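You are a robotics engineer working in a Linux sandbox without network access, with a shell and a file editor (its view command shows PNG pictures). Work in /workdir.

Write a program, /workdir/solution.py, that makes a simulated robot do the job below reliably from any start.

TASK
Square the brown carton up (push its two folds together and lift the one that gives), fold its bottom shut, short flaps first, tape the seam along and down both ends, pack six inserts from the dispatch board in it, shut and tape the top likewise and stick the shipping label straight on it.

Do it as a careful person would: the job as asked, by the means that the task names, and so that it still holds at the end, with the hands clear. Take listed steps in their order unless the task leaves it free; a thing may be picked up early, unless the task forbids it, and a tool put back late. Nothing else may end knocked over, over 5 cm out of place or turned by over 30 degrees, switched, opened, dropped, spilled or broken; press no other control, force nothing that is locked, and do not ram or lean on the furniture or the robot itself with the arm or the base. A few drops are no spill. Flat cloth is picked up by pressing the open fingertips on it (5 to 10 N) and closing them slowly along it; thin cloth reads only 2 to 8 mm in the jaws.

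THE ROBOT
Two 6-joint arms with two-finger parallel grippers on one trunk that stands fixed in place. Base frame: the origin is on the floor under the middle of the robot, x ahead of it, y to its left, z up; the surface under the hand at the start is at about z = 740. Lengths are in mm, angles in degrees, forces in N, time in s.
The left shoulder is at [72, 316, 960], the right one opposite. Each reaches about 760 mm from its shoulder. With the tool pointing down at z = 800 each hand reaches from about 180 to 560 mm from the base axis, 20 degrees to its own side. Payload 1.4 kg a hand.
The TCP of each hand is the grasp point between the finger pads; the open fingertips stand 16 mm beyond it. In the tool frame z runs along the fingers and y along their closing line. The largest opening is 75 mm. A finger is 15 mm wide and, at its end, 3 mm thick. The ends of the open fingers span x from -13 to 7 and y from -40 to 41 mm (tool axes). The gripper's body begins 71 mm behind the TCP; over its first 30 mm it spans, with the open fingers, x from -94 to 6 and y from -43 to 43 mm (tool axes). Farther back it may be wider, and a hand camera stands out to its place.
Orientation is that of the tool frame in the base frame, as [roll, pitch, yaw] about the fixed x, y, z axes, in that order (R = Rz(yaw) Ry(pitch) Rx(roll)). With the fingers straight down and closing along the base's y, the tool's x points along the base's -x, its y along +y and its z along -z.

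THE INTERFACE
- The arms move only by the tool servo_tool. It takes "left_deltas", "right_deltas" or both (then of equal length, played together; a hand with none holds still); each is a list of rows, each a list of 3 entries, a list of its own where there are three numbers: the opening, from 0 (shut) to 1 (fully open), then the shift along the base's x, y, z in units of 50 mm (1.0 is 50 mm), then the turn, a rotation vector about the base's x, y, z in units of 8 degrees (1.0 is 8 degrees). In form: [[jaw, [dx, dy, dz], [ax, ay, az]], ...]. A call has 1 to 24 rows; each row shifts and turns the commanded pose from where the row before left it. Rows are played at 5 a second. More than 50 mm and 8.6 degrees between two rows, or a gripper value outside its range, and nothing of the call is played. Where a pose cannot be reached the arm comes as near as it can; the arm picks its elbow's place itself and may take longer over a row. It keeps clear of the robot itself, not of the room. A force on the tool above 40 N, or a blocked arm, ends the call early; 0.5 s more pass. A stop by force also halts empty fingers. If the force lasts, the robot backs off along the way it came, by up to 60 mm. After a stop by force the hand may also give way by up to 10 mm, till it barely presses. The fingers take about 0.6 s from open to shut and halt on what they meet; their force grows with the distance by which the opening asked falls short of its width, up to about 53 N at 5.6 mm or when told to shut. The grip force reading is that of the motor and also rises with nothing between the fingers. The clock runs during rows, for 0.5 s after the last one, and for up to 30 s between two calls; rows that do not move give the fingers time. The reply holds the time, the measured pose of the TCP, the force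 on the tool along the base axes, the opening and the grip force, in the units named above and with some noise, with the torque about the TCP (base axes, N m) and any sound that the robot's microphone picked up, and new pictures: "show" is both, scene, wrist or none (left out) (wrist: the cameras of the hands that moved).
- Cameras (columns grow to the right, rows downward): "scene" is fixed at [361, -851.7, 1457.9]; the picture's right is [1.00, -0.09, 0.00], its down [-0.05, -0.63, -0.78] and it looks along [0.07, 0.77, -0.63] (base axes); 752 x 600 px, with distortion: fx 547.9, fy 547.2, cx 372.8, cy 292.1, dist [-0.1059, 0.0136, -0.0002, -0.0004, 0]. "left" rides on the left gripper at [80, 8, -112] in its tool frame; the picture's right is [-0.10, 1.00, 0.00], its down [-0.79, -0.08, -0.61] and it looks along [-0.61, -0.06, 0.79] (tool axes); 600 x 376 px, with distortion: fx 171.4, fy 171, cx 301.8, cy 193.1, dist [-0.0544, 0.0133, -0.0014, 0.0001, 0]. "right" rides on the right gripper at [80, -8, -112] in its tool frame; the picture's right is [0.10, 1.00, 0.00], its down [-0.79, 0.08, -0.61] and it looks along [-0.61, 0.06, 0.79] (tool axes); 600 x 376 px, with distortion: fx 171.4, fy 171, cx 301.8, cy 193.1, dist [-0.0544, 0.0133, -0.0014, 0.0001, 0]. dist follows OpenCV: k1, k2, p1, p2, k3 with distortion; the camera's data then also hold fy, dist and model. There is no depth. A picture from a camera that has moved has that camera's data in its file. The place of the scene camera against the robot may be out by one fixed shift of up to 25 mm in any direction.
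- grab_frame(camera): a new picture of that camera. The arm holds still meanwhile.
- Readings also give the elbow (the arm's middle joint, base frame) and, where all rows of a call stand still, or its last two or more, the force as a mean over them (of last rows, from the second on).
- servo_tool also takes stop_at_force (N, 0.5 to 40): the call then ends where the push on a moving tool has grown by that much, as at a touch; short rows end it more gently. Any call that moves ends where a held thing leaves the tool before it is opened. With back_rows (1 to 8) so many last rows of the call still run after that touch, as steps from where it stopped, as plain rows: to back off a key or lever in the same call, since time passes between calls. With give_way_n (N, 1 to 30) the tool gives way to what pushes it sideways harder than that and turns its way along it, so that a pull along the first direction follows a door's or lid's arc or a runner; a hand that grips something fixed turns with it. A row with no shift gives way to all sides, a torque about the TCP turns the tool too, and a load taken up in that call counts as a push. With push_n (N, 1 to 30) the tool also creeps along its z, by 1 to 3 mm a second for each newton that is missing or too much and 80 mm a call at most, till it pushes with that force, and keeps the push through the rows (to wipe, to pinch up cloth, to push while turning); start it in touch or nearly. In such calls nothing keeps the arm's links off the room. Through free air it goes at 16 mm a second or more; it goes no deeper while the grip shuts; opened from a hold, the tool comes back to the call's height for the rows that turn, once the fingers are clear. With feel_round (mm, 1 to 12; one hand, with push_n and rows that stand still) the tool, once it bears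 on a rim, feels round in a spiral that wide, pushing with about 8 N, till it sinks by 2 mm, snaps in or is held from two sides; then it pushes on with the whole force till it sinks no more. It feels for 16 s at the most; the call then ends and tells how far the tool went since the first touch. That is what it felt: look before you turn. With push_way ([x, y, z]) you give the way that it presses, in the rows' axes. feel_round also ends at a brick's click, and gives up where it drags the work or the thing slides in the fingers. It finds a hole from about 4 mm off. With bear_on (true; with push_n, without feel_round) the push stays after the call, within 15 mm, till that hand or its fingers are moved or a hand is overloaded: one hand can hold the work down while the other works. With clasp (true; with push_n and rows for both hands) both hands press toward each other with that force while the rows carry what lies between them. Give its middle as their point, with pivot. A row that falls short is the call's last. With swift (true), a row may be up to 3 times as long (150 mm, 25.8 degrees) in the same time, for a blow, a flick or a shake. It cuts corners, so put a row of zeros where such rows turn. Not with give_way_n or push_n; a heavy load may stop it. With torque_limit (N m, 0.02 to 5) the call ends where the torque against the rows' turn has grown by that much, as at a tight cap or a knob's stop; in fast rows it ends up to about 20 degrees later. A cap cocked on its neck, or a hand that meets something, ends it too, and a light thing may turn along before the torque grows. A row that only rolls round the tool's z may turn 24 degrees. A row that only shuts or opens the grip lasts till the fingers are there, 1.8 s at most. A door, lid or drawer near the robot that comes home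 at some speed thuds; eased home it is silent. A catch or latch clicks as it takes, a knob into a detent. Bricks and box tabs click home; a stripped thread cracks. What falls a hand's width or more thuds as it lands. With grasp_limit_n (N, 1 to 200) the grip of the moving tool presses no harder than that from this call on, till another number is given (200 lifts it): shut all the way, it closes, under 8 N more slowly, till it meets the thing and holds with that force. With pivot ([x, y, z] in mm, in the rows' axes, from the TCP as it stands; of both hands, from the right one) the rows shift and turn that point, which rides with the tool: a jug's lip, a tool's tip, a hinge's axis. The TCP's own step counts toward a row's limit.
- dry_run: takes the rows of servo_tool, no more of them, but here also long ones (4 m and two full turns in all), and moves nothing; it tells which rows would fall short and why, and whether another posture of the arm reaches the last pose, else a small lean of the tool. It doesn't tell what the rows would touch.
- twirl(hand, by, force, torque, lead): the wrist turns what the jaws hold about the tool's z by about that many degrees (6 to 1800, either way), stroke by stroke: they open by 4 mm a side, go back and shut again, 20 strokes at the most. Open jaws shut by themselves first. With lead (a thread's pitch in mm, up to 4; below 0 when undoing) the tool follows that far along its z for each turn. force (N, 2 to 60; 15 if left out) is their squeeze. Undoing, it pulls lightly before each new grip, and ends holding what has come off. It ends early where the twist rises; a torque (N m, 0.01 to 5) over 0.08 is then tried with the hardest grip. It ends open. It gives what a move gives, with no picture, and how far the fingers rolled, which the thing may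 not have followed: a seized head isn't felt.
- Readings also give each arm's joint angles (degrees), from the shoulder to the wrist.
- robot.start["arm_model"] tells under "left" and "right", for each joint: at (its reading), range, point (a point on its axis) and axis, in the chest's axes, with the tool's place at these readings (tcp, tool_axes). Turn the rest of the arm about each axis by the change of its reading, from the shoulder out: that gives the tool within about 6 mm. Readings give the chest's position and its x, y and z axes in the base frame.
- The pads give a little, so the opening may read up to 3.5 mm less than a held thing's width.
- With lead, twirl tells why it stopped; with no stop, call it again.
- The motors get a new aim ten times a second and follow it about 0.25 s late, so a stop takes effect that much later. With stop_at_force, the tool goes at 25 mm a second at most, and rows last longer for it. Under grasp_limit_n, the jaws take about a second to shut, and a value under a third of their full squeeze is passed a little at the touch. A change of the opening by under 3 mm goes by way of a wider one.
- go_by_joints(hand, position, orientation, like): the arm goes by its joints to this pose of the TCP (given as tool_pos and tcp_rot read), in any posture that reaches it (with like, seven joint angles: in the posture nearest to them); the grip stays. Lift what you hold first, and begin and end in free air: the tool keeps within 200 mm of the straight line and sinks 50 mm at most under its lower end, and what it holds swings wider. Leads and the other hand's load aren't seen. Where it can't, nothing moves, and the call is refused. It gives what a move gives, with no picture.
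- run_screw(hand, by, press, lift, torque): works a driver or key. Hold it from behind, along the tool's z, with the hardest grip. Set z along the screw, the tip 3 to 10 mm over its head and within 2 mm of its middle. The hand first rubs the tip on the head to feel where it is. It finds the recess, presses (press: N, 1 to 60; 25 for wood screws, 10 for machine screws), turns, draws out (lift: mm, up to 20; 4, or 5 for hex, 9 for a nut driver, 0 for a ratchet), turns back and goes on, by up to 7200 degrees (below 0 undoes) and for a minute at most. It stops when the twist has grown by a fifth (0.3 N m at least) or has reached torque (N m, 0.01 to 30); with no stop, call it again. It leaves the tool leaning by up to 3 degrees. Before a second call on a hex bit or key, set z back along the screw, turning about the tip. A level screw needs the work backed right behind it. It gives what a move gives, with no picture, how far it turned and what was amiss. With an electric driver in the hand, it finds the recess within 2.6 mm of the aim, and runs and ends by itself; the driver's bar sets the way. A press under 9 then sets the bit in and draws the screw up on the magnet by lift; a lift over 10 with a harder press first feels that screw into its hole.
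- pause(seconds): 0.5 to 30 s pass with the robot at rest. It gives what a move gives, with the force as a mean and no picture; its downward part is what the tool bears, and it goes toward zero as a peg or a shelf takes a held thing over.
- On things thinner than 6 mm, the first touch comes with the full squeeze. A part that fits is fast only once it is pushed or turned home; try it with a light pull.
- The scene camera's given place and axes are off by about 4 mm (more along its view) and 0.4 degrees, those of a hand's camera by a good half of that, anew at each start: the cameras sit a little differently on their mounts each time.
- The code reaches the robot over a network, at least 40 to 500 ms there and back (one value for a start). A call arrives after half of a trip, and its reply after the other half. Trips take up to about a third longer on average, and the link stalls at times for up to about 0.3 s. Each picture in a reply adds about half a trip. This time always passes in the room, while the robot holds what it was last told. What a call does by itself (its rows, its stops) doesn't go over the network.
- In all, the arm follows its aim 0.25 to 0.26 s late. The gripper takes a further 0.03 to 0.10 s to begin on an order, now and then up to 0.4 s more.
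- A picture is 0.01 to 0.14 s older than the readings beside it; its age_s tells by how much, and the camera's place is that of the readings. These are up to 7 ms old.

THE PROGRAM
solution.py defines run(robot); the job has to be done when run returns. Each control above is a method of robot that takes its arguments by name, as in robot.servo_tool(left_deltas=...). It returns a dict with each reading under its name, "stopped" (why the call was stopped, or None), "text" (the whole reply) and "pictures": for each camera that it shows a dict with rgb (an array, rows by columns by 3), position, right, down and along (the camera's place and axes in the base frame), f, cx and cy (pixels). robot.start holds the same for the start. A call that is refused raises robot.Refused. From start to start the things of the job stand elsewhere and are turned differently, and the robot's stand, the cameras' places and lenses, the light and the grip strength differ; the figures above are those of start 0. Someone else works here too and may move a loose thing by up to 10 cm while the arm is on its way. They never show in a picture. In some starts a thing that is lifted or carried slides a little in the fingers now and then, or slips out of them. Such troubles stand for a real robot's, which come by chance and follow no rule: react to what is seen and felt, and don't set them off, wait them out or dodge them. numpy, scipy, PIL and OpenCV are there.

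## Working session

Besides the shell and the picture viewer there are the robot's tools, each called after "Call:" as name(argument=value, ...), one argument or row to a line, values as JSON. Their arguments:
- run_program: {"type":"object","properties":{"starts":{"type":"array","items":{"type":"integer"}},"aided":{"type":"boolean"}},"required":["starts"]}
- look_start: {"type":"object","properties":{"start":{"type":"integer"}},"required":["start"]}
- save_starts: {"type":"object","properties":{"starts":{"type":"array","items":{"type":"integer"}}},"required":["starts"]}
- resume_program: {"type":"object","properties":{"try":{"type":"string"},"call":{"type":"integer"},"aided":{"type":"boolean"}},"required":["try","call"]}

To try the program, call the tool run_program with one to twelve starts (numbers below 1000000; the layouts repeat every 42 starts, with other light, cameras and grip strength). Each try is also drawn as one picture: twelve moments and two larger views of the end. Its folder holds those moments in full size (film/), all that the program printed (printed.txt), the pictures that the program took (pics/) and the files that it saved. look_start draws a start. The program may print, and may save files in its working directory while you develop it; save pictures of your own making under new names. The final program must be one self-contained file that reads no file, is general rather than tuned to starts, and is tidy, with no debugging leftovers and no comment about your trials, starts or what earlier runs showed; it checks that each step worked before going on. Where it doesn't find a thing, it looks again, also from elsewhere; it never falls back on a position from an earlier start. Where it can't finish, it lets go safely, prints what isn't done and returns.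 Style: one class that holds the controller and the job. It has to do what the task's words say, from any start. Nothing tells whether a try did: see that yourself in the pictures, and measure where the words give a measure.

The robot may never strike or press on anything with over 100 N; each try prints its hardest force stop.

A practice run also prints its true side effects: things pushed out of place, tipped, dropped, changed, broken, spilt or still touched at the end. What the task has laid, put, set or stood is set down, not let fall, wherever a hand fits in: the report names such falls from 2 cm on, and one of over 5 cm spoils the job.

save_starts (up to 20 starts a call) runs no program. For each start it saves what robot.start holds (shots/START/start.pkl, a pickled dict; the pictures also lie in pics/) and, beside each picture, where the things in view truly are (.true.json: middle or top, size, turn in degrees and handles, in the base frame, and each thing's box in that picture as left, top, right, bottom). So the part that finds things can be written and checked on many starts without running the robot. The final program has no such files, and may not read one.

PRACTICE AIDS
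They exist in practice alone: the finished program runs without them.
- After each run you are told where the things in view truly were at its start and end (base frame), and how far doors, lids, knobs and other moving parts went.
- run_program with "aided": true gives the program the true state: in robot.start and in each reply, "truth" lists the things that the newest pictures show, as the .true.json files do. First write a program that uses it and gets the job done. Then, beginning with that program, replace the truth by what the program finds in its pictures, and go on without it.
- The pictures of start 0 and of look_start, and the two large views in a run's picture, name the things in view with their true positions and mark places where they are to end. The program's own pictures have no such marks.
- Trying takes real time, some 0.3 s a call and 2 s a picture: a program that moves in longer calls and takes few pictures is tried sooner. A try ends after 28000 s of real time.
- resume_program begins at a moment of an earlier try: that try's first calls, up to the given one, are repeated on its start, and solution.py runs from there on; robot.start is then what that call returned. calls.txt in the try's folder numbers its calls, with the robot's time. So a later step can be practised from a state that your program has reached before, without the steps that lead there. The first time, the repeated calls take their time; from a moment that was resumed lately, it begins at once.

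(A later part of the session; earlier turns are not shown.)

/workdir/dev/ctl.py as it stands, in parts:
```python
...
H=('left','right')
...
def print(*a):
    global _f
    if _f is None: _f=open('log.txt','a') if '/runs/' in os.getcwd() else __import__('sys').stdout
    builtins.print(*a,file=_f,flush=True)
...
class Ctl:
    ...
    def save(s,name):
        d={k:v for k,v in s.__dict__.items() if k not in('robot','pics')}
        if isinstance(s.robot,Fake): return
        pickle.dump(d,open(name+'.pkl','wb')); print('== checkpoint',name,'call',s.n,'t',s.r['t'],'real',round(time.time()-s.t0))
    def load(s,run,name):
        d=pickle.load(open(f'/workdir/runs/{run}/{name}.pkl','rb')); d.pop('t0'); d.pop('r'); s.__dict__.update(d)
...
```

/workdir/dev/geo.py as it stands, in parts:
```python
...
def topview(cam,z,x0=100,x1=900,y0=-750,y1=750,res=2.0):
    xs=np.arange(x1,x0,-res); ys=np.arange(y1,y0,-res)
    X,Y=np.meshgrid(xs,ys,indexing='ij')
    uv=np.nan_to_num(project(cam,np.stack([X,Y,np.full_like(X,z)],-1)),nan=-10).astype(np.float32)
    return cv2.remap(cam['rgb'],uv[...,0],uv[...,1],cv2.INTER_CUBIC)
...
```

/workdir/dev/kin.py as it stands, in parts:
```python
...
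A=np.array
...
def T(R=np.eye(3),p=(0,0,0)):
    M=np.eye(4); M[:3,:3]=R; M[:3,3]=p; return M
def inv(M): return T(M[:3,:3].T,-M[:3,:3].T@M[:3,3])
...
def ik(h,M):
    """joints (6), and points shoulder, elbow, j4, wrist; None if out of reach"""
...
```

```bash
cd /workdir; cat dev/kin.py dev/fastik.py dev/geo.py; cat solution.py; cat dev/fake dev/lg
```

```text
import numpy as np
from scipy.spatial.transform import Rotation as Rot
A=np.array
def unit(v): v=np.asarray(v,float); return v/np.linalg.norm(v)
def rot(axis,deg): return Rot.from_rotvec(unit(axis)*np.radians(deg)).as_matrix()
def T(R=np.eye(3),p=(0,0,0)):
    M=np.eye(4); M[:3,:3]=R; M[:3,3]=p; return M
def inv(M): return T(M[:3,:3].T,-M[:3,:3].T@M[:3,3])
def ap(M,P): return np.asarray(P,float)@M[:3,:3].T+M[:3,3]
def frame(z,x=None,y=None):
    z=unit(z)
    if x is not None:
        x=unit(np.asarray(x,float)-z*np.dot(x,z)); y=np.cross(z,x)
    else:
        y=unit(np.asarray(y,float)-z*np.dot(y,z)); x=np.cross(y,z)
    return np.stack([x,y,z],1)
X,Y,Z=np.eye(3)
DOWN=frame(-Z,x=-X)
LO=A([-148,-88,2,-88,2,-118.]); HI=A([173,118,175,88,178,118.])
L1,L2,L3,SH=264.0,252.2,74.1,20.0
WR=A([-44.0,0,-166.2])
FA=13.77
def ik(h,M):
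    """joints (6), and points shoulder, elbow, j4, wrist; None if out of reach"""
    s=1 if h=='left' else -1
    R=M[:3,:3]; W=ap(M,WR); b=A([60,300*s,960.])
    d=W-b; a=np.arctan2(d[1],d[0]); r=A([np.cos(a),np.sin(a),0]); n=np.cross(Z,r)
    z=R[:,2]; u=unit(z-n*(z@n))
    q5=np.degrees(np.arcsin(np.clip(z@n,-1,1)))
    J4=W-L3*u; S=b+SH*r; e=J4-S; D=np.linalg.norm(e)
    over=D-(L1+L2)
    D=np.clip(D,30,L1+L2-1e-6)
    el=np.arctan2(e[2],e@r); al=np.arccos(np.clip((L1*L1+D*D-L2*L2)/(2*L1*D),-1,1))
    up=el+al; E=S+L1*(np.cos(up)*r+np.sin(up)*Z)
    f=J4-E; fa=np.degrees(np.arctan2(f[2],f@r))
    q2=90-np.degrees(up); q3=90-q2-fa+FA
    q4=(fa-FA)-np.degrees(np.arctan2(u[2],u@r)); q4=(q4+180)%360-180
    a5=np.cross(u,n)
    q6=np.degrees(np.arctan2(np.cross(-a5,R[:,0])@z,-a5@R[:,0]))
    q=A([-s*np.degrees(a),q2,q3,q4,90+s*q5,-s*q6])
    return q,(S,E,J4,W),over
def margin(h,M):
    q,_,over=ik(h,M)
    return min(np.min(np.minimum(q-LO,HI-q)),-over)
def fk(h,q):
    s=1 if h=='left' else -1
    a=np.radians(-s*q[0]); r=A([np.cos(a),np.sin(a),0]); n=np.cross(Z,r)
    d=lambda deg: np.cos(np.radians(deg))*r+np.sin(np.radians(deg))*Z
    up=90-q[1]; fa=up-q[2]+FA; u=d(fa-FA-q[3])
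    W=A([60,300*s,960.])+SH*r+L1*d(up)+L2*d(fa)+L3*u
    b=np.radians(s*(q[4]-90)); z=np.cos(b)*u+np.sin(b)*n
    R=frame(z,x=rot(z,-s*q[5])@np.cross(n,u))
    return T(R,W-R@WR)
def fk_model(m,q7):
    M=np.eye(4)
    for at,pt,ax,q in zip(m['at'],m['point'],m['axis'],q7):
        if np.linalg.norm(ax)<.5: continue
        R=rot(ax,q-at); M=M@T(R,A(pt)-R@A(pt))
    return T(p=(0,0,960))@M@T(A(m['tool_axes']).T,m['tcp'])
if __name__=='__main__':
    import pickle
    np.set_printoptions(precision=1,suppress=True)
    S=pickle.load(open('../shots/0/start.pkl','rb'))
    rng=np.random.default_rng(0)
    for h in ['left','right']:
        m=S['arm_model'][h]
        for k in range(4):
            q=A(m['at'])+rng.normal(0,25,7)*(k>0); q[2]=0
            M=fk_model(m,q); print(h,np.delete(q,2),ik(h,M)[0],abs(fk(h,np.delete(q,2))-M).max())
import numpy as np
from kin import *
def fmargin(h,M):
    """vectorised: M (...,4,4) -> margin, q"""
    s=1 if h=='left' else -1
    R=M[...,:3,:3]; W=R@WR+M[...,:3,3]; b=A([60,300*s,960.])
    d=W-b; a=np.arctan2(d[...,1],d[...,0]); o=0*a
    r=np.stack([np.cos(a),np.sin(a),o],-1); n=np.stack([-np.sin(a),np.cos(a),o],-1)
    z=R[...,2]; zn=(z*n).sum(-1); u=z-n*zn[...,None]; u/=np.linalg.norm(u,axis=-1,keepdims=True)+1e-12
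    q5=np.degrees(np.arcsin(np.clip(zn,-1,1)))
    e=W-L3*u-b-SH*r; D=np.linalg.norm(e,axis=-1); over=D-(L1+L2); D=np.clip(D,30,L1+L2-1e-6)
    er=(e*r).sum(-1); up=np.arctan2(e[...,2],er)+np.arccos(np.clip((L1*L1+D*D-L2*L2)/(2*L1*D),-1,1))
    fa=np.degrees(np.arctan2(e[...,2]-L1*np.sin(up),er-L1*np.cos(up)))
    q2=90-np.degrees(up); q3=90-q2-fa+FA
    q4=(fa-FA)-np.degrees(np.arctan2(u[...,2],(u*r).sum(-1))); q4=(q4+180)%360-180
    a5=np.cross(u,n); x=R[...,0]
    q6=np.degrees(np.arctan2((np.cross(-a5,x)*z).sum(-1),(-a5*x).sum(-1)))
    q=np.stack([-s*np.degrees(a),q2,q3,q4,90+s*q5,-s*q6],-1)
    return np.minimum(np.minimum(q-LO,HI-q).min(-1),-over/2),q
import numpy as np, cv2, json, pickle
from PIL import Image
def project(cam, P):
    P=np.asarray(P,float); d=P-np.asarray(cam['position'])
    z=d@np.asarray(cam['along']); z=np.where(z<1,np.nan,z)
    x=d@np.asarray(cam['right'])/z; y=d@np.asarray(cam['down'])/z
    k1,k2,p1,p2,k3=cam['dist']; r2=x*x+y*y
    s=1+k1*r2+k2*r2*r2+k3*r2**3
    xd=x*s+2*p1*x*y+p2*(r2+2*x*x); yd=y*s+p1*(r2+2*y*y)+2*p2*x*y
    return np.stack([cam['f']*xd+cam['cx'],cam['fy']*yd+cam['cy']],-1)
def ray(cam, uv):
    uv=np.asarray(uv,float).reshape(-1,1,2)
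    K=np.array([[cam['f'],0,cam['cx']],[0,cam['fy'],cam['cy']],[0,0,1]])
    n=cv2.undistortPointsIter(uv,K,np.asarray(cam['dist'],float),None,None,(3,40,1e-8)).reshape(-1,2)
    d=n[:,:1]*np.asarray(cam['right'])+n[:,1:]*np.asarray(cam['down'])+np.asarray(cam['along'])
    return d/np.linalg.norm(d,axis=1,keepdims=True)
def onplane(cam,uv,z):
    d=ray(cam,uv); p=np.asarray(cam['position']); return p+d*((z-p[2])/d[:,2])[:,None]
def topview(cam,z,x0=100,x1=900,y0=-750,y1=750,res=2.0):
    xs=np.arange(x1,x0,-res); ys=np.arange(y1,y0,-res)
    X,Y=np.meshgrid(xs,ys,indexing='ij')
    uv=np.nan_to_num(project(cam,np.stack([X,Y,np.full_like(X,z)],-1)),nan=-10).astype(np.float32)
    return cv2.remap(cam['rgb'],uv[...,0],uv[...,1],cv2.INTER_CUBIC)
def loadcam(path):
    c=json.load(open(path.replace('.png','.json'))); c['rgb']=np.array(Image.open(path).convert('RGB')); return c
import sys; sys.path.insert(0,'/workdir/dev')
from ctl import *
def run(robot):
    c=Ctl(robot); fake=isinstance(robot,Fake); rng=np.random.default_rng(1); D=[]; t0=time.time()
    def sample(h):
        s=SG[h]
        while True:
            tgt=A([rng.uniform(350,520),s*rng.uniform(150,430),750]); pos=A([rng.uniform(200,520),s*rng.uniform(170,520),rng.uniform(980,1150)])
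            al=unit(tgt-pos); a=rng.uniform(0,2*np.pi)
            R=frame(al,x=[np.cos(a),np.sin(a),0])@rot(Y,rng.uniform(5,30))
            M=T(R,pos-R@A([80,8*s,-112]))
            if margin(h,M)<8 or M[2,3]<900 or s*M[1,3]<150 or M[0,3]>540 or M[0,3]<210 or R[2,2]>-.35: continue
            P=c.jline(h,M)
            if all(ap(m,p)[2]>880 and s*ap(m,p)[1]>90 and 170<ap(m,p)[0]<590 for m in P for p in ([0,0,16],[95,0,-112],[-94,0,-80])): return M
    def rec(tag,pics=False):
        d=dict(tag=tag,cmd=dict(c.cmd),r={k:v for k,v in c.r.items() if k not in('pictures','truth')})
        if pics and not fake:
            for h in H:
                r=c.call('grab_frame',camera=h); d[h]=dict(cam=r['pictures'][h],truth=r['truth'])
        D.append(d)
    c.via(**both(lambda h:[tip(side(h,10,65),[330,SG[h]*300,960])]))
    for i in range(22):
        c.via(**both(lambda h:[sample(h)])); rec('look',True)
        if i%3==0:
            for k in range(3):
                q={h:ik(h,c.cmd[h])[0]+rng.normal(0,1,6)*A([.5,.5,.5,1.2,1.2,1.2]) for h in H}
                c.go(**both(lambda h:fk(h,q[h])),hold=k); rec('small')
    if not fake: pickle.dump(dict(D=D,start={k:v for k,v in robot.start.items()}),open('data.pk','wb'))
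    print('real',time.time()-t0,t0,c.r['t'],c.n)
cd /workdir; timeout 60 python3 -c "
import solution as S
S.run(S.Fake())"
cd /workdir/runs; d=$(ls -d */ | tail -1); cd $d; echo $d; tail -3 printed.txt | cut -c1-200; cut -c1-${1:-250} log.txt
```

```bash
cd /workdir/dev; cat > id1.py <<'E'
import pickle,sys
from ctl import *
np.set_printoptions(precision=2,suppress=True,linewidth=200)
for st in (0,1):
  d=pickle.load(open(f'../runs/032_start{st}/data.pk','rb'))
  for h in H[:1+ (st==0)]:
    print(st,h); prev=None
    for e in d['D'][:22]:
        qc=ik(h,e['cmd'][h])[0]; r=e['r']; qm=np.delete(A(r[h+'_joint angles']),2)
        P=T(Rot.from_euler('xyz',r[h+'_tcp_rot'],degrees=True).as_matrix(),r[h+'_tool_pos'])
        qp=ik(h,P)[0]
        print(e['tag'][0],'dq',(qc-prev if prev is not None else qc*0).round(1),'err',qp-qc,'m-p',qm-qp,'F',r[h+'_ft_force']); prev=qc
print(d['D'][0]['r']['text'])
print(d['D'][0]['left']['cam'].keys()); print(d['D'][0]['left']['truth'])
print(d['start']['arm_model'])
E
python3 id1.py
```

```text
0 left
l dq [-0.  0.  0.  0.  0. -0.] err [ 0.19 -0.58  1.01 -1.01 -0.38 -1.01] m-p [ 0.02  0.04  0.02 -0.06  0.01  0.03] F [-4.1, -2.1, -1.1]
s dq [-0.3 -0.  -0.5 -0.1  0.1  0. ] err [ 0.27 -0.48  0.55 -0.48 -0.53 -0.74] m-p [-0.03 -0.03  0.05 -0.07  0.05 -0.09] F [-3.0, -2.8, -0.9]
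s dq [-0.3  0.4 -0.5  1.1 -0.  -1.5] err [ 0.47 -0.88  1.03 -1.02 -0.28  0.61] m-p [ 0.03 -0.07  0.01 -0.03  0.02 -0.03] F [-2.9, -2.6, -1.8]
s dq [-0.2  0.1  0.4 -2.   0.3  1.5] err [ 0.49 -0.52  0.61  0.93 -0.48 -0.75] m-p [ 0.05 -0.05  0.05 -0.   -0.08 -0.05] F [-2.2, -2.3, -1.5]
l dq [ 54.3  16.8  -8.5   9.4  55.8 -16.2] err [-0.19 -0.81  0.75 -0.83 -1.41  0.73] m-p [-0.04 -0.07  0.07 -0.02 -0.05 -0.06] F [-1.8, 1.3, 0.0]
l dq [-77.5   7.5 -10.6   8.3 -89.8 121.4] err [ 0.21 -1.22  0.95 -0.75  1.46 -0.89] m-p [-0.06  0.1  -0.08  0.12  0.05 -0.14] F [-2.9, -4.3, -2.1]
l dq [  73.2  -51.7   31.8  -11.6   53.3 -104.7] err [-0.88  0.79 -1.11  1.07 -1.17  0.7 ] m-p [-0.   -0.    0.02 -0.05  0.08  0.01] F [2.3, 0.1, 1.9]
s dq [ 0.1 -0.8  0.4 -0.7 -1.4  0.8] err [-0.86  0.74 -1.03  1.26  0.39 -0.19] m-p [-0.01 -0.01  0.03  0.05  0.02  0.03] F [2.6, -0.6, 2.7]
s dq [-0.6 -0.4  0.  -1.9  0.2 -0.6] err [-0.38  0.67 -0.8   1.04  0.08  0.4 ] m-p [ 0.07 -0.06  0.05  0.04  0.03 -0.01] F [1.9, -0.6, 1.6]
s dq [ 0.1  0.3 -0.5  2.2  2.4 -1.3] err [-0.38  0.25 -0.16 -1.17 -0.79  0.68] m-p [-0.   -0.01 -0.06  0.05 -0.02  0.09] F [1.2, -1.1, -0.2]
l dq [-19.6  45.  -28.9  -5.3  -7.4 119.9] err [ 0.39 -1.26  1.69  0.63  0.5  -1.2 ] m-p [ 0.02  0.06 -0.11  0.06  0.02 -0.03] F [-5.2, -0.1, -0.6]
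l dq [ 2.  -4.  -8.4 11.3 12.1  4.8] err [-0.16  0.54  1.53 -1.25 -1.13 -0.57] m-p [ 0.   -0.04 -0.01  0.02  0.09  0.05] F [-1.4, 0.0, -2.5]
l dq [  53.8  -26.9   74.3  -44.2   45.3 -156.8] err [-0.33  0.28 -0.68  1.59 -1.38  1.25] m-p [ 0.03  0.02 -0.05 -0.04  0.01 -0.01] F [0.9, -3.0, -1.0]
s dq [-0.2 -0.3 -0.1 -0.6 -0.8  0.2] err [-0.23 -0.1  -0.41  1.04 -0.61  0.47] m-p [ 0.08  0.1  -0.05  0.09 -0.02  0.11] F [-0.7, -3.0, -0.6]
s dq [ 0.7 -0.3 -0.4 -0.4 -0.1 -1.7] err [-0.51  0.14  0.11  0.93 -0.58  0.81] m-p [ 0.05  0.17 -0.06  0.04  0.09  0.16] F [0.1, -1.6, -1.2]
s dq [-0.2 -0.1 -0.5 -1.1 -0.2 -0.6] err [-0.2   0.53  0.36  0.99 -0.42  0.55] m-p [ 0.03 -0.1   0.11 -0.01 -0.04 -0.07] F [0.7, -1.3, -1.6]
l dq [-66.8  18.7 -61.3  46.5 -84.1  76.3] err [ 0.39 -0.9   1.46 -1.3   1.08 -0.97] m-p [ 0.06  0.02 -0.01  0.01 -0.02 -0.04] F [-5.0, -1.2, -2.5]
l dq [-12.   -8.   14.6  -8.5  11.8 -79.7] err [ 0.53  1.13 -0.44  0.53 -0.43  1.39] m-p [-0.01  0.09 -0.1   0.08 -0.03  0.01] F [3.6, 0.5, 0.6]
l dq [  0.2  38.5 -32.8   8.9 -30.3 138.1] err [-0.06 -1.06  0.6  -0.47  1.24 -1.06] m-p [-0.03  0.01 -0.08  0.09 -0.03 -0.1 ] F [-5.6, -1.8, -0.5]
s dq [-0.3 -0.3  0.5  1.7  1.   0.4] err [ 0.05 -0.76  0.09 -0.88  0.09 -0.84] m-p [-0.06  0.05 -0.02  0.04 -0.02 -0.05] F [-2.5, -1.5, -0.4]
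s dq [ 0.  -0.2 -0.4 -0.2  0.2  2.2] err [ 0.03 -0.52  0.53 -0.59 -0.14 -0.78] m-p [-0.05  0.05 -0.07  0.08  0.08 -0.11] F [-1.1, -2.3, -0.5]
s dq [-0.2  0.1  0.  -0.3 -0.2  0.2] err [ 0.14 -0.58  0.4  -0.25  0.07 -0.76] m-p [ 0.04 -0.03  0.05  0.02  0.   -0.  ] F [-3.1, -1.7, 0.2]
0 right
l dq [ 0.  0.  0.  0.  0. -0.] err [-0.61 -0.44  0.95 -0.2   0.8  -0.92] m-p [ 0.02 -0.12  0.06 -0.04 -0.02  0.07] F [-4.6, -0.9, -1.9]
s dq [-0.3  0.3  0.4  0.4 -1.   0.9] err [-0.39 -0.77  0.52 -0.57  1.02 -0.96] m-p [0.05 0.   0.04 0.04 0.04 0.03] F [-2.4, -1.4, -0.9]
s dq [-0.2  0.   0.1 -1.2 -1.3  0.2] err [-0.19 -0.74  0.29  0.62  1.16 -0.78] m-p [ 0.01 -0.05  0.03 -0.07 -0.07  0.01] F [-3.6, -0.5, 0.4]
s dq [-0.1 -0.4  0.4  0.3  1.1 -0.4] err [-0.07 -0.35 -0.1   0.35  0.08 -0.4 ] m-p [ 0.04 -0.04  0.15 -0.09  0.04  0.04] F [0.2, 0.3, 0.1]
l dq [ 21.7 -18.8  28.7  -1.2  40.9   4.1] err [-0.54  0.66 -0.6   0.57 -1.12 -0.7 ] m-p [ 0.03 -0.04  0.01 -0.1   0.03 -0.06] F [1.7, 1.0, 0.1]
l dq [ 0.4 -9.   0.5 -5.4  5.   3.3] err [-0.53  0.91 -0.58  0.62 -1.2  -0.82] m-p [-0.07 -0.1   0.04  0.   -0.05  0.06] F [3.5, 2.4, 0.9]
l dq [-60.4  29.1 -37.8  15.1 -61.   48.7] err [ 0.27 -1.04  0.77 -0.63  1.23 -0.77] m-p [-0.   -0.02  0.06 -0.04  0.02  0.02] F [-3.6, 2.5, -1.6]
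s dq [ 0.7  0.2  0.1 -1.1  3.4  1.1] err [-0.12 -0.94  0.59  0.42 -1.26 -0.86] m-p [-0.07  0.03  0.05  0.02  0.06 -0.03] F [-3.8, 1.6, -0.6]
s dq [ 0.6  0.5 -1.4  0.1 -1.9  1.3] err [-0.51 -1.11  0.89  0.34  1.   -0.56] m-p [ 0.01  0.03  0.01  0.06  0.04 -0.07] F [-3.9, 1.8, -1.5]
s dq [ 0.2 -0.3 -0.  -1.5  2.2 -1.2] err [-0.52 -0.71  0.7   1.12 -1.    0.41] m-p [ 0.04 -0.04  0.01 -0.    0.    0.02] F [-3.9, 2.6, -1.4]
l dq [33.  -7.7 12.6 15.9  1.5  1.3] err [-0.34  1.81 -1.55 -0.09 -0.93 -0.96] m-p [ 0.05 -0.03  0.07  0.03 -0.04  0.04] F [3.6, 0.3, 0.6]
l dq [ -1.6 -12.5  12.6 -13.4  -0.9  -1.2] err [ 0.5   0.91 -1.49  1.69 -0.02  0.21] m-p [-0.07  0.03  0.01 -0.02  0.04 -0.03] F [2.5, 0.7, 1.0]
l dq [ 11.7  -2.8 -11.1   0.6  18.5 -22.2] err [-0.42  1.2   0.47  0.34 -0.62  0.82] m-p [ 0.03  0.01  0.01  0.05  0.03 -0.08] F [0.3, -0.3, -1.8]
s dq [-0.1  0.7  0.   0.4  1.1 -0.4] err [-0.28  0.45  0.48 -0.08 -1.04  0.62] m-p [ 0.03  0.03 -0.01  0.07  0.01 -0.01] F [-0.6, 0.3, -1.7]
s dq [-0.  -0.8  0.7 -0.1 -0.8 -1.1] err [-0.27  1.03 -0.22  0.   -0.18  1.14] m-p [ 0.03 -0.01 -0.   -0.01 -0.08 -0.04] F [2.5, 0.2, -0.5]
s dq [ 0.5  0.6  0.   0.6 -1.6  0.8] err [-0.53  0.46 -0.2  -0.53  0.86  0.18] m-p [ 0.03 -0.01 -0.03  0.06  0.08  0.05] F [1.4, 0.0, 1.4]
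l dq [-39.7  10.6   4.3 -11.4 -25.7  69.4] err [ 0.48 -0.89 -0.84  0.94  1.16 -0.87] m-p [-0.02 -0.04  0.    0.01 -0.07 -0.03] F [0.2, 0.4, 1.9]
l dq [  0.3  20.8 -15.6  27.2 -13.3 -53.3] err [ 0.09 -1.    0.83 -0.79  1.3   0.9 ] m-p [ 0.02 -0.05  0.06  0.01 -0.01 -0.07] F [-2.9, 3.1, -1.5]
l dq [ 30.1 -18.   11.5 -17.4  27.8 -81.8] err [-0.5   1.3  -0.86  0.87 -0.71  0.79] m-p [ 0.06 -0.04  0.04  0.01  0.06  0.04] F [3.4, -1.1, 0.3]
s dq [-0.2  0.   0.4  2.6  1.1 -0.3] err [-0.29  1.23 -1.21 -0.69 -0.89  1.07] m-p [ 0.05  0.01 -0.05  0.02  0.04  0.  ] F [4.1, -0.4, 1.6]
s dq [0.  0.7 0.9 0.1 1.9 0.9] err [-0.26  0.63 -1.61  0.   -0.64  0.22] m-p [ 0.    0.03  0.06  0.03 -0.04 -0.  ] F [2.2, -0.6, 0.9]
s dq [ 0.2 -0.4 -0.  -1.8  0.3  0.7] err [-0.48  1.03 -1.03  0.89 -0.92 -0.53] m-p [ 0.   -0.03 -0.02  0.06  0.03 -0.  ] F [3.7, -0.7, 0.7]
1 left
l dq [-0.  0.  0.  0.  0. -0.] err [ 0.4  -0.99  1.34 -1.03 -0.2  -1.09] m-p [ 0.    0.04 -0.11  0.06 -0.07  0.11] F [-4.5, -1.1, -1.9]
s dq [-0.3 -0.  -0.5 -0.1  0.1  0. ] err [ 0.49 -0.9   1.51 -0.74 -0.35 -0.88] m-p [-0.04 -0.01 -0.   -0.01 -0.03  0.05] F [-3.4, -2.5, -1.7]
s dq [-0.3  0.4 -0.5  1.1 -0.  -1.5] err [ 0.51 -0.74  1.24 -0.78 -0.32  0.56] m-p [-0.01 -0.01 -0.    0.03  0.06  0.02] F [-4.0, -2.6, -1.7]
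s dq [-0.2  0.1  0.4 -2.   0.3  1.5] err [ 0.53 -0.83  0.81  1.13 -0.55 -0.82] m-p [ 0.01 -0.04  0.05  0.01 -0.01  0.02] F [-4.1, -1.9, -1.0]
l dq [ 54.3  16.8  -8.5   9.4  55.8 -16.2] err [-0.01 -0.84  0.95 -0.61 -1.58  1.22] m-p [-0.01  0.06 -0.03  0.07  0.02  0.15] F [-4.0, 2.8, -0.9]
l dq [-77.5   7.5 -10.6   8.3 -89.8 121.4] err [ 0.39 -1.28  1.13 -0.95  1.59 -1.07] m-p [-0.04  0.06 -0.16  0.12  0.02 -0.07] F [-2.5, -4.4, 0.1]
l dq [  73.2  -51.7   31.8  -11.6   53.3 -104.7] err [-0.74  0.46 -0.85  1.07 -1.25  0.98] m-p [ 0.06  0.13 -0.04  0.05 -0.04  0.03] F [1.8, -0.2, 1.4]
s dq [ 0.1 -0.8  0.4 -0.7 -1.4  0.8] err [-0.58  0.55 -0.97  1.28  0.12  0.2 ] m-p [ 0.01 -0.03 -0.04  0.03 -0.01 -0.06] F [2.6, -0.2, 2.0]
s dq [-0.6 -0.4  0.  -1.9  0.2 -0.6] err [-0.14  0.66 -1.    1.28 -0.04  0.7 ] m-p [-0.06 -0.04  0.05  0.   -0.04 -0.  ] F [2.3, -0.8, 2.4]
s dq [ 0.1  0.3 -0.5  2.2  2.4 -1.3] err [-0.21  0.41 -0.47 -0.81 -1.01  0.84] m-p [ 0.02 -0.07  0.05 -0.01  0.    0.03] F [1.2, -0.1, 0.6]
l dq [-19.6  45.  -28.9  -5.3  -7.4 119.9] err [ 0.61 -1.24  1.49  0.72  0.9  -1.21] m-p [ 0.   -0.06  0.09 -0.03 -0.09 -0.01] F [-5.8, 0.4, -0.1]
l dq [ 2.  -4.  -8.4 11.3 12.1  4.8] err [-0.46  0.59  1.81 -1.58 -1.15 -1.13] m-p [-0.    0.    0.01  0.04  0.01  0.01] F [-1.0, 1.5, -2.1]
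l dq [  53.8  -26.9   74.3  -44.2   45.3 -156.8] err [-0.32  0.75 -1.04  1.68 -1.33  1.88] m-p [ 0.02  0.05 -0.1   0.18 -0.04  0.17] F [0.6, -2.6, -0.4]
s dq [-0.2 -0.3 -0.1 -0.6 -0.8  0.2] err [-0.15  0.37 -0.65  1.23 -0.44  0.76] m-p [ 0.    0.02 -0.   -0.1   0.01  0.02] F [-0.4, -2.5, 1.0]
s dq [ 0.7 -0.3 -0.4 -0.4 -0.1 -1.7] err [-0.26  0.69 -0.23  0.99 -0.24  1.1 ] m-p [ 0.09  0.02 -0.02  0.18 -0.05  0.26] F [0.7, -0.8, -1.5]
s dq [-0.2 -0.1 -0.5 -1.1 -0.2 -0.6] err [-0.11  0.7   0.28  0.99 -0.06  0.76] m-p [ 0.03  0.12 -0.01  0.09  0.09  0.23] F [0.2, -1.4, -1.5]
l dq [-66.8  18.7 -61.3  46.5 -84.1  76.3] err [ 0.35 -1.27  1.71 -1.42  1.14 -0.88] m-p [-0.01 -0.01 -0.06  0.02  0.02 -0.03] F [-4.0, -1.0, -2.0]
l dq [-12.   -8.   14.6  -8.5  11.8 -79.7] err [ 0.49  1.26 -1.07  1.16 -0.75  1.26] m-p [-0.06 -0.04  0.13 -0.05 -0.02  0.04] F [4.4, 0.5, 1.3]
l dq [  0.2  38.5 -32.8   8.9 -30.3 138.1] err [ 0.23 -1.25  1.14 -0.73  1.38 -1.25] m-p [-0.01 -0.11  0.08 -0.05  0.03 -0.01] F [-5.3, -3.3, -0.5]
s dq [-0.3 -0.3  0.5  1.7  1.   0.4] err [ 0.47 -0.96  0.59 -1.24  0.32 -0.59] m-p [ 0.02 -0.05  0.08  0.   -0.06  0.01] F [-2.7, -1.2, 1.3]
s dq [ 0.  -0.2 -0.4 -0.2  0.2  2.2] err [ 0.48 -0.7   0.94 -0.86  0.09 -1.07] m-p [-0.   -0.08  0.02 -0.05 -0.06 -0.02] F [-2.9, -1.4, -1.4]
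s dq [-0.2  0.1  0.  -0.3 -0.2  0.2] err [ 0.54 -0.89  0.98 -0.67  0.29 -0.87] m-p [-0.05 -0.02 -0.03  0.04 -0.02  0.01] F [-1.4, -1.6, -0.2]
t: 6.3
left_tool_pos: [332.5, 450.0, 936.7]
left_tcp_rot: [176.8, 11.2, 150.3]
left_ft_force: [-4.5, -1.1, -1.9]
left_torque: [0.0, -0.08, -0.04]
left_opening: 75.0
left_grip_force: 0.1
left_joint angles: [-26.2, 6.3, 0.0, 106.8, 57.9, 82.5, -54.9]
left_elbow: [103.9, 321.9, 1222.1]
right_tool_pos: [427.9, -246.7, 908.0]
right_tcp_rot: [-179.5, 15.3, -128.6]
right_ft_force: [-4.1, -0.7, -0.6]
right_torque: [-0.05, -0.01, 0.04]
right_opening: 75.0
right_grip_force: 0.1
right_joint angles: [8.2, 19.7, 0.0, 96.9, 51.8, 80.0, -42.1]
right_elbow: [168.0, -284.1, 1208.9]
left joints allow a turn about the tool's z of: [60.0, -180.0]
right joints allow a turn about the tool's z of: [170.0, -70.0]
chest position: [-0.0, -0.0, 960.0]
chest axes: [[1.0, 0.0, 0.0], [0.0, 1.0, 0.0], [0.0, 0.0, 1.0]]
dict_keys(['position', 'right', 'down', 'along', 'f', 'cx', 'cy', 'fy', 'dist', 'model', 'age_s', 'rgb'])
[{'name': 'insert', 'centre': [629.0, 220.0, 765.0], 'size': [48.0, 72.0, 34.0], 'yaw': -101.0, 'tilt': 0, 'foot_top_z': [748.0, 782.0]}, {'name': 'brown carton inside', 'top': [466.0, 28.0, 828.0], 'size': [228.0, 158.0], 'yaw': -92.0}, {'name': 'insert', 'centre': [445.0, 341.0, 765.0], 'size': [48.0, 72.0, 34.0], 'yaw': -101.0, 'tilt': 0, 'foot_top_z': [748.0, 782.0]}, {'name': 'insert', 'centre': [645.0, 300.0, 765.0], 'size': [48.0, 72.0, 34.0], 'yaw': -103.0, 'tilt': 0, 'foot_top_z': [748.0, 782.0]}, {'name': 'insert', 'centre': [529.0, 240.0, 765.0], 'size': [48.0, 72.0, 34.0], 'yaw': -100.0, 'tilt': 0, 'foot_top_z': [748.0, 782.0]}, {'name': 'insert', 'centre': [429.0, 261.0, 765.0], 'size': [48.0, 72.0, 34.0], 'yaw': -104.0, 'tilt': 0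, 'foot_top_z': [748.0, 782.0]}, {'name': 'insert', 'centre': [545.0, 320.0, 765.0], 'size': [48.0, 72.0, 34.0], 'yaw': -102.0, 'tilt': 0, 'foot_top_z': [748.0, 782.0]}, {'name': 'shipping label', 'centre': [532.0, -476.0, 823.0], 'size': [76.0, 114.0, 0.0], 'yaw': -87.0, 'tilt': 0, 'foot_top_z': [822.0, 824.0]}, {'name': 'blue tape gun', 'centre': [483.0, -339.0, 777.0], 'size': [307.0, 125.0, 58.0], 'yaw': 5.0, 'tilt': 0, 'foot_top_z': [748.0, 806.0], 'handles': [[392.0, -364.0, 777.0]]}, {'name': 'brown carton right bottom flap', 'centre': [412.0, -175.0, 745.0], 'handles': [[379.0, -146.0, 744.0]], 'moves': 'turns', 'axis': [0.04, 1.0, -0.03], 'pivot': [456.0, -176.0, 745.0], 'now': -0.0, 'shut_open': [90.0, 0.0]}, {'name': 'brown carton back bottom flap', 'centre': [410.0, -139.0, 752.0], 'handles': [[374.0, -177.0, 752.0]], 'moves': 'turns', 'axis': [-0.04, -1.0, 0.0], 'pivot': [453.0, -141.0, 752.0], 'now': 0.0, 'shut_open': [90.0, 0.0]}, {'name': 'brown carton right wall', 'centre': [502.0, -179.0, 745.0], 'moves': 'turns', 'axis': [-1.0, 0.04, 0.0], 'pivot': [506.0, -93.0, 743.0], 'now': 2.0, 'shut_open': [90.0, 0.0]}, {'name': 'brown carton back wall', 'centre': [504.0, -143.0, 752.0], 'moves': 'turns', 'axis': [-1.0, 0.04, 0.0], 'pivot': [499.0, -263.0, 750.0], 'now': 178.0, 'shut_open': [90.0, 0.0]}, {'name': 'taping board', 'centre': [483.0, -408.0, 744.0], 'size': [270.0, 330.0, 8.0], 'yaw': -87.0, 'tilt': 0, 'foot_top_z': [740.0, 748.0]}, {'name': 'brown carton right top flap', 'centre': [592.0, -182.0, 745.0], 'handles': [[627.0, -183.0, 745.0]], 'moves': 'turns', 'axis': [-0.04, -1.0, 0.03], 'pivot': [549.0, -180.0, 745.0], 'now': -0.0, 'shut_open': [90.0, 0.0]}, {'name': 'brown carton back top flap', 'centre': [598.0, -147.0, 752.0], 'handles': [[632.0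, -148.0, 752.0]], 'moves': 'turns', 'axis': [0.04, 1.0, 0.0], 'pivot': [554.0, -145.0, 752.0], 'now': 0.0, 'shut_open': [90.0, 0.0]}]
{'left': {'at': [6.11, 10.32, 0.0, 97.37, 72.05, 90.75, 4.72], 'range': [[-148.0, 173.0], [-88.0, 118.0], [0.0, 0.0], [2.0, 175.0], [-88.0, 88.0], [2.0, 178.0], [-118.0, 118.0]], 'point': [[60.0, 300.0, -40.9], [79.9, 297.8, 0.0], [79.9, 297.8, 0.0], [126.9, 292.8, 259.7], [377.1, 266.0, 242.5], [416.7, 261.8, 168.6], [377.7, 266.4, 133.2]], 'axis': [[0.0, 0.0, -1.0], [0.1065, 0.9943, 0.0], [0.0, 0.0, 0.0], [0.1065, 0.9943, 0.0], [0.1065, 0.9943, 0.0], [0.9943, -0.1065, 0.0046], [-0.0059, -0.0125, 0.9999]], 'slides': [False, False, False, False, False, False, False], 'tcp': [334.5, 269.1, 1.9], 'tool_axes': [[-0.9997, 0.0243, -0.0056], [0.0242, 0.9996, 0.0127], [0.0059, 0.0125, -0.9999]]}, 'right': {'at': [45.45, 18.4, 0.0, 86.6, 74.46, 90.54, 44.35], 'range': [[-148.0, 173.0], [-88.0, 118.0], [0.0, 0.0], [2.0, 175.0], [-88.0, 88.0], [2.0, 178.0], [-118.0, 118.0]], 'point': [[60.0, -300.0, -40.9], [74.0, -285.7, 0.0], [74.0, -285.7, 0.0], [132.5, -226.3, 250.5], [309.4, -46.6, 245.0], [337.6, -18.0, 171.4], [310.4, -46.1, 135.7]], 'axis': [[0.0, 0.0, 1.0], [-0.7127, 0.7015, 0.0], [0.0, 0.0, 0.0], [-0.7127, 0.7015, 0.0], [-0.7127, 0.7015, 0.0], [-0.7015, -0.7126, -0.0093], [0.0132, 0.0001, -0.9999]], 'slides': [False, False, False, False, False, False, False], 'tcp': [268.1, -47.0, 4.1], 'tool_axes': [[-0.9997, -0.0192, -0.0132], [-0.0192, 0.9998, -0.0002], [0.0132, 0.0001, -0.9999]]}}
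```

```bash
cd /workdir/dev; cat > id2.py <<'E'
import pickle,sys
from ctl import *
np.set_printoptions(precision=2,suppress=True,linewidth=200)
for st in range(6):
  d=pickle.load(open(f'../runs/032_start{st}/data.pk','rb'))
  for h in H:
    prev=None; rows=[]
    for e in d['D']:
        qc=ik(h,e['cmd'][h])[0]; r=e['r']
        P=T(Rot.from_euler('xyz',r[h+'_tcp_rot'],degrees=True).as_matrix(),r[h+'_tool_pos'])
        qp=ik(h,P)[0]
        if prev is not None and e['tag']=='look': rows.append((qc-prev,qp-qc,qc))
        prev=qc
    dq,er,q=map(A,zip(*rows)); o=[];f=[];s=[]
    for j in range(6):
        m=abs(dq[:,j])>4
        Xm=np.c_[np.ones(m.sum()),-np.sign(dq[m,j])]
        b=np.linalg.lstsq(Xm,er[m,j],rcond=None)[0]; o.append(b[0]); f.append(b[1]); s.append((er[m,j]-Xm@b).std())
    print(st,h[0],'off',A(o),'fric',A(f),'res',A(s))
E
python3 id2.py; cd /workdir; cat runs/032_start0/printed.txt | head -30; cat runs/032_start0/calls.txt | head -20
```

```text
0 l off [-0.04 -0.1   0.21  0.06  0.02 -0.03] fric [0.38 0.83 0.9  0.93 1.01 0.98] res [0.2  0.3  0.32 0.33 0.3  0.29]
0 r off [-0.02  0.05 -0.13  0.17  0.09 -0.03] fric [0.41 1.04 0.92 0.82 1.03 0.93] res [0.1  0.37 0.31 0.31 0.29 0.23]
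1 l off [ 0.04 -0.14  0.28  0.08  0.07  0.05] fric [0.39 0.96 1.09 1.   1.12 1.14] res [0.17 0.31 0.22 0.32 0.28 0.24]
1 r off [-0.05  0.06 -0.12  0.26  0.08 -0.05] fric [0.31 1.02 0.87 0.87 1.03 0.77] res [0.11 0.23 0.2  0.22 0.23 0.25]
2 l off [ 0.01 -0.19  0.3  -0.09  0.03 -0.06] fric [0.33 0.87 0.93 0.84 1.11 1.03] res [0.26 0.46 0.49 0.35 0.3  0.3 ]
2 r off [-0.03  0.02 -0.04  0.1   0.06  0.01] fric [0.26 0.97 1.07 0.95 1.07 0.68] res [0.18 0.35 0.24 0.37 0.26 0.31]
3 l off [ 0.08 -0.09  0.12  0.09  0.05  0.01] fric [0.17 0.86 0.9  0.94 1.11 0.93] res [0.15 0.35 0.22 0.28 0.3  0.29]
3 r off [-0.02  0.05 -0.06  0.12  0.06 -0.09] fric [0.32 0.99 0.85 0.81 1.06 0.82] res [0.17 0.24 0.32 0.33 0.3  0.2 ]
4 l off [ 0.01 -0.02  0.17  0.06 -0.01 -0.02] fric [0.17 0.91 1.03 0.88 1.14 0.99] res [0.22 0.38 0.47 0.38 0.27 0.31]
4 r off [0.01 0.   0.04 0.08 0.06 0.1 ] fric [0.31 1.12 1.02 0.85 0.99 0.72] res [0.2  0.32 0.36 0.31 0.23 0.27]
5 l off [ 0.1  -0.13  0.18  0.1   0.05 -0.02] fric [0.29 0.96 1.01 0.95 1.18 0.91] res [0.18 0.34 0.28 0.22 0.26 0.26]
5 r off [-0.06  0.03 -0.01  0.1   0.   -0.04] fric [0.35 0.92 0.78 0.86 1.07 0.73] res [0.15 0.29 0.23 0.24 0.28 0.21]
1 3.5 s servo_tool
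2 6.3 s servo_tool
3 6.5 s grab_frame
4 6.9 s grab_frame
5 8.1 s servo_tool
6 9.3 s servo_tool
7 10.6 s servo_tool
8 14.0 s servo_tool
9 14.4 s grab_frame
10 14.7 s grab_frame
11 20.5 s servo_tool
12 22.3 s servo_tool
13 22.5 s grab_frame
14 22.9 s grab_frame
15 28.7 s servo_tool
16 29.8 s servo_tool
17 30.1 s grab_frame
18 30.4 s grab_frame
19 31.5 s servo_tool
20 32.6 s servo_tool
```

```bash
cd /workdir; ls runs/032_start0 runs/032_start0/pics | head -30; cat runs/032_start0/pics/*003*json | head -50; cd dev; python3 - <<'E'
import pickle
from PIL import Image
import numpy as np
d=pickle.load(open('../runs/032_start0/data.pk','rb'))
L=[e for e in d['D'] if e['tag']=='look']
print([ (t['name'],t.get('box')) for t in L[3]['right']['truth']])
print([ (t['name'],t.get('box')) for t in d['start']['truth']][:5])
im=np.vstack([np.hstack([L[i+j][h]['cam']['rgb'] for j in range(3)]) for i in (0,3) for h in ('left','right')])
Image.fromarray(im).save('/tmp/m.png')
E
```

```text
runs/032_start0:
calls.txt
data.pk
film
film.png
log.txt
pics
printed.txt
solution.py

runs/032_start0/pics:
000_left.json
000_left.png
000_right.json
000_right.png
000_scene.json
000_scene.png
004_left.json
004_left.png
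005_right.json
005_right.png
011_left.json
011_left.png
012_right.json
012_right.png
016_left.json
016_left.png
017_right.json
017_right.png
021_left.json
[('brown carton', None), ('insert', None), ('brown carton inside', None), ('insert', None), ('insert', None), ('insert', None), ('insert', None), ('insert', None), ('shipping label', None), ('blue tape gun', None), ('label feeder', None), ('taping board', None), ('dispatch board', None), ('brown carton right wall', None), ('brown carton right bottom flap', None), ('brown carton right top flap', None)]
[('brown carton', None), ('insert', None), ('brown carton inside', None), ('insert', None), ('insert', None)]cat: 'runs/032_start0/pics/*003*json': No such file or directory
```

View /tmp/m.png

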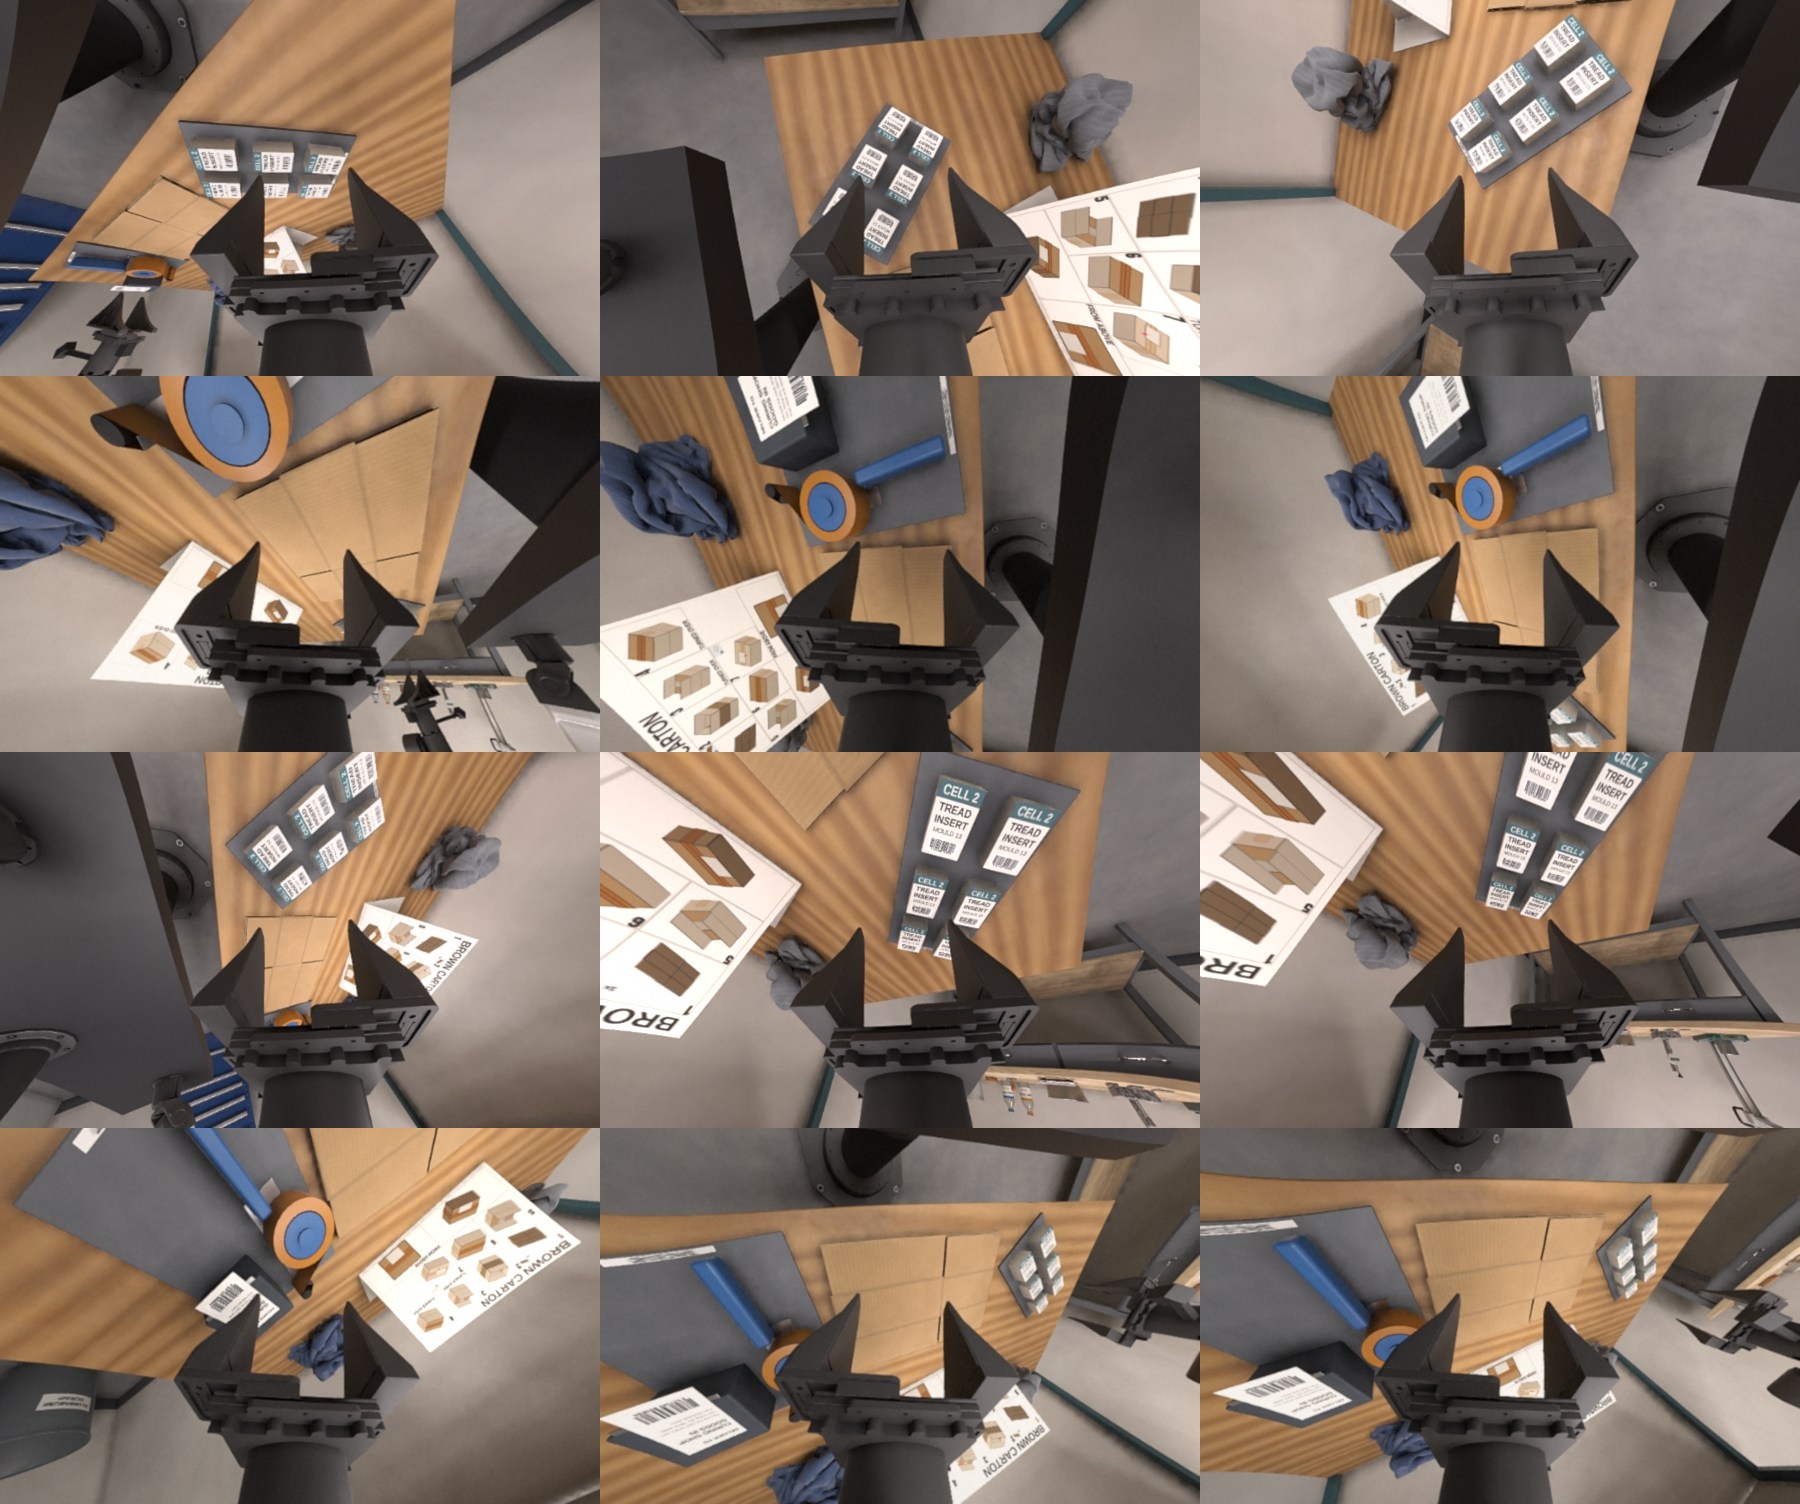

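```bash
cd /workdir/dev; cat > ba1.py <<'E'
import pickle,sys,cv2,time
from ctl import *
from geo import *
def load(st):
    d=pickle.load(open(f'../runs/032_start{st}/data.pk','rb')); V=[]; prev={}
    for e in d['D']:
        for h in H:
            qc=ik(h,e['cmd'][h])[0]
            if e['tag']=='look':
                r=e['r']; P=T(Rot.from_euler('xyz',r[h+'_tcp_rot'],degrees=True).as_matrix(),r[h+'_tool_pos'])
                V.append(dict(h=h,cam=e[h]['cam'],P=P,q=ik(h,P)[0],qc=qc,dq=qc-prev.get(h,qc)))
            prev[h]=qc
    return V,d['start']
def handmask(V,h):
    S=np.stack([cv2.cvtColor(v['cam']['rgb'],cv2.COLOR_RGB2GRAY) for v in V if v['h']==h])
    return np.percentile(S,85,axis=0)
if __name__=='__main__':
    from PIL import Image
    V,S=load(0)
    for h in H:
        v=[v for v in V if v['h']==h]
        for w in v[:3]:
            c=w['cam']; C=T(np.stack([c['right'],c['down'],c['along']],1),c['position']); print(h,(inv(w['P'])@C).round(3)[:3].tolist(),c['age_s'],c['f'],c['cx'])
    Image.fromarray(np.hstack([handmask(V,h) for h in H]).astype(np.uint8)).save('/tmp/a.png')
    im=np.vstack([np.hstack([topview(v['cam'],755,150,850,-650,650,2.) for v in V[i:i+3]]) for i in (0,3,6,9)])
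    Image.fromarray(im).save('/tmp/m.png'); print(cv2.__version__,hasattr(cv2,'SIFT_create'))
E
python3 ba1.py
```

```text
left [[-0.094, -0.787, -0.61, 79.03], [0.996, -0.074, -0.058, 7.384], [0.001, -0.613, 0.79, -112.846]] 0.034 171.4 301.8
left [[-0.1, -0.79, -0.605, 80.414], [0.995, -0.082, -0.059, 8.611], [-0.003, -0.608, 0.794, -113.252]] 0.044 171.4 301.8
left [[-0.094, -0.79, -0.606, 80.238], [0.995, -0.075, -0.058, 7.012], [0.0, -0.609, 0.793, -112.998]] 0.042 171.4 301.8
right [[0.097, -0.786, -0.61, 78.676], [0.995, 0.078, 0.059, -6.047], [0.001, -0.613, 0.79, -111.818]] 0.051 171.4 301.8
right [[0.098, -0.787, -0.609, 78.331], [0.995, 0.078, 0.059, -6.831], [0.001, -0.612, 0.791, -112.68]] 0.028 171.4 301.8
right [[0.096, -0.787, -0.609, 78.567], [0.995, 0.076, 0.059, -6.28], [0.0, -0.612, 0.791, -112.681]] 0.026 171.4 301.8
4.12.0 True
```

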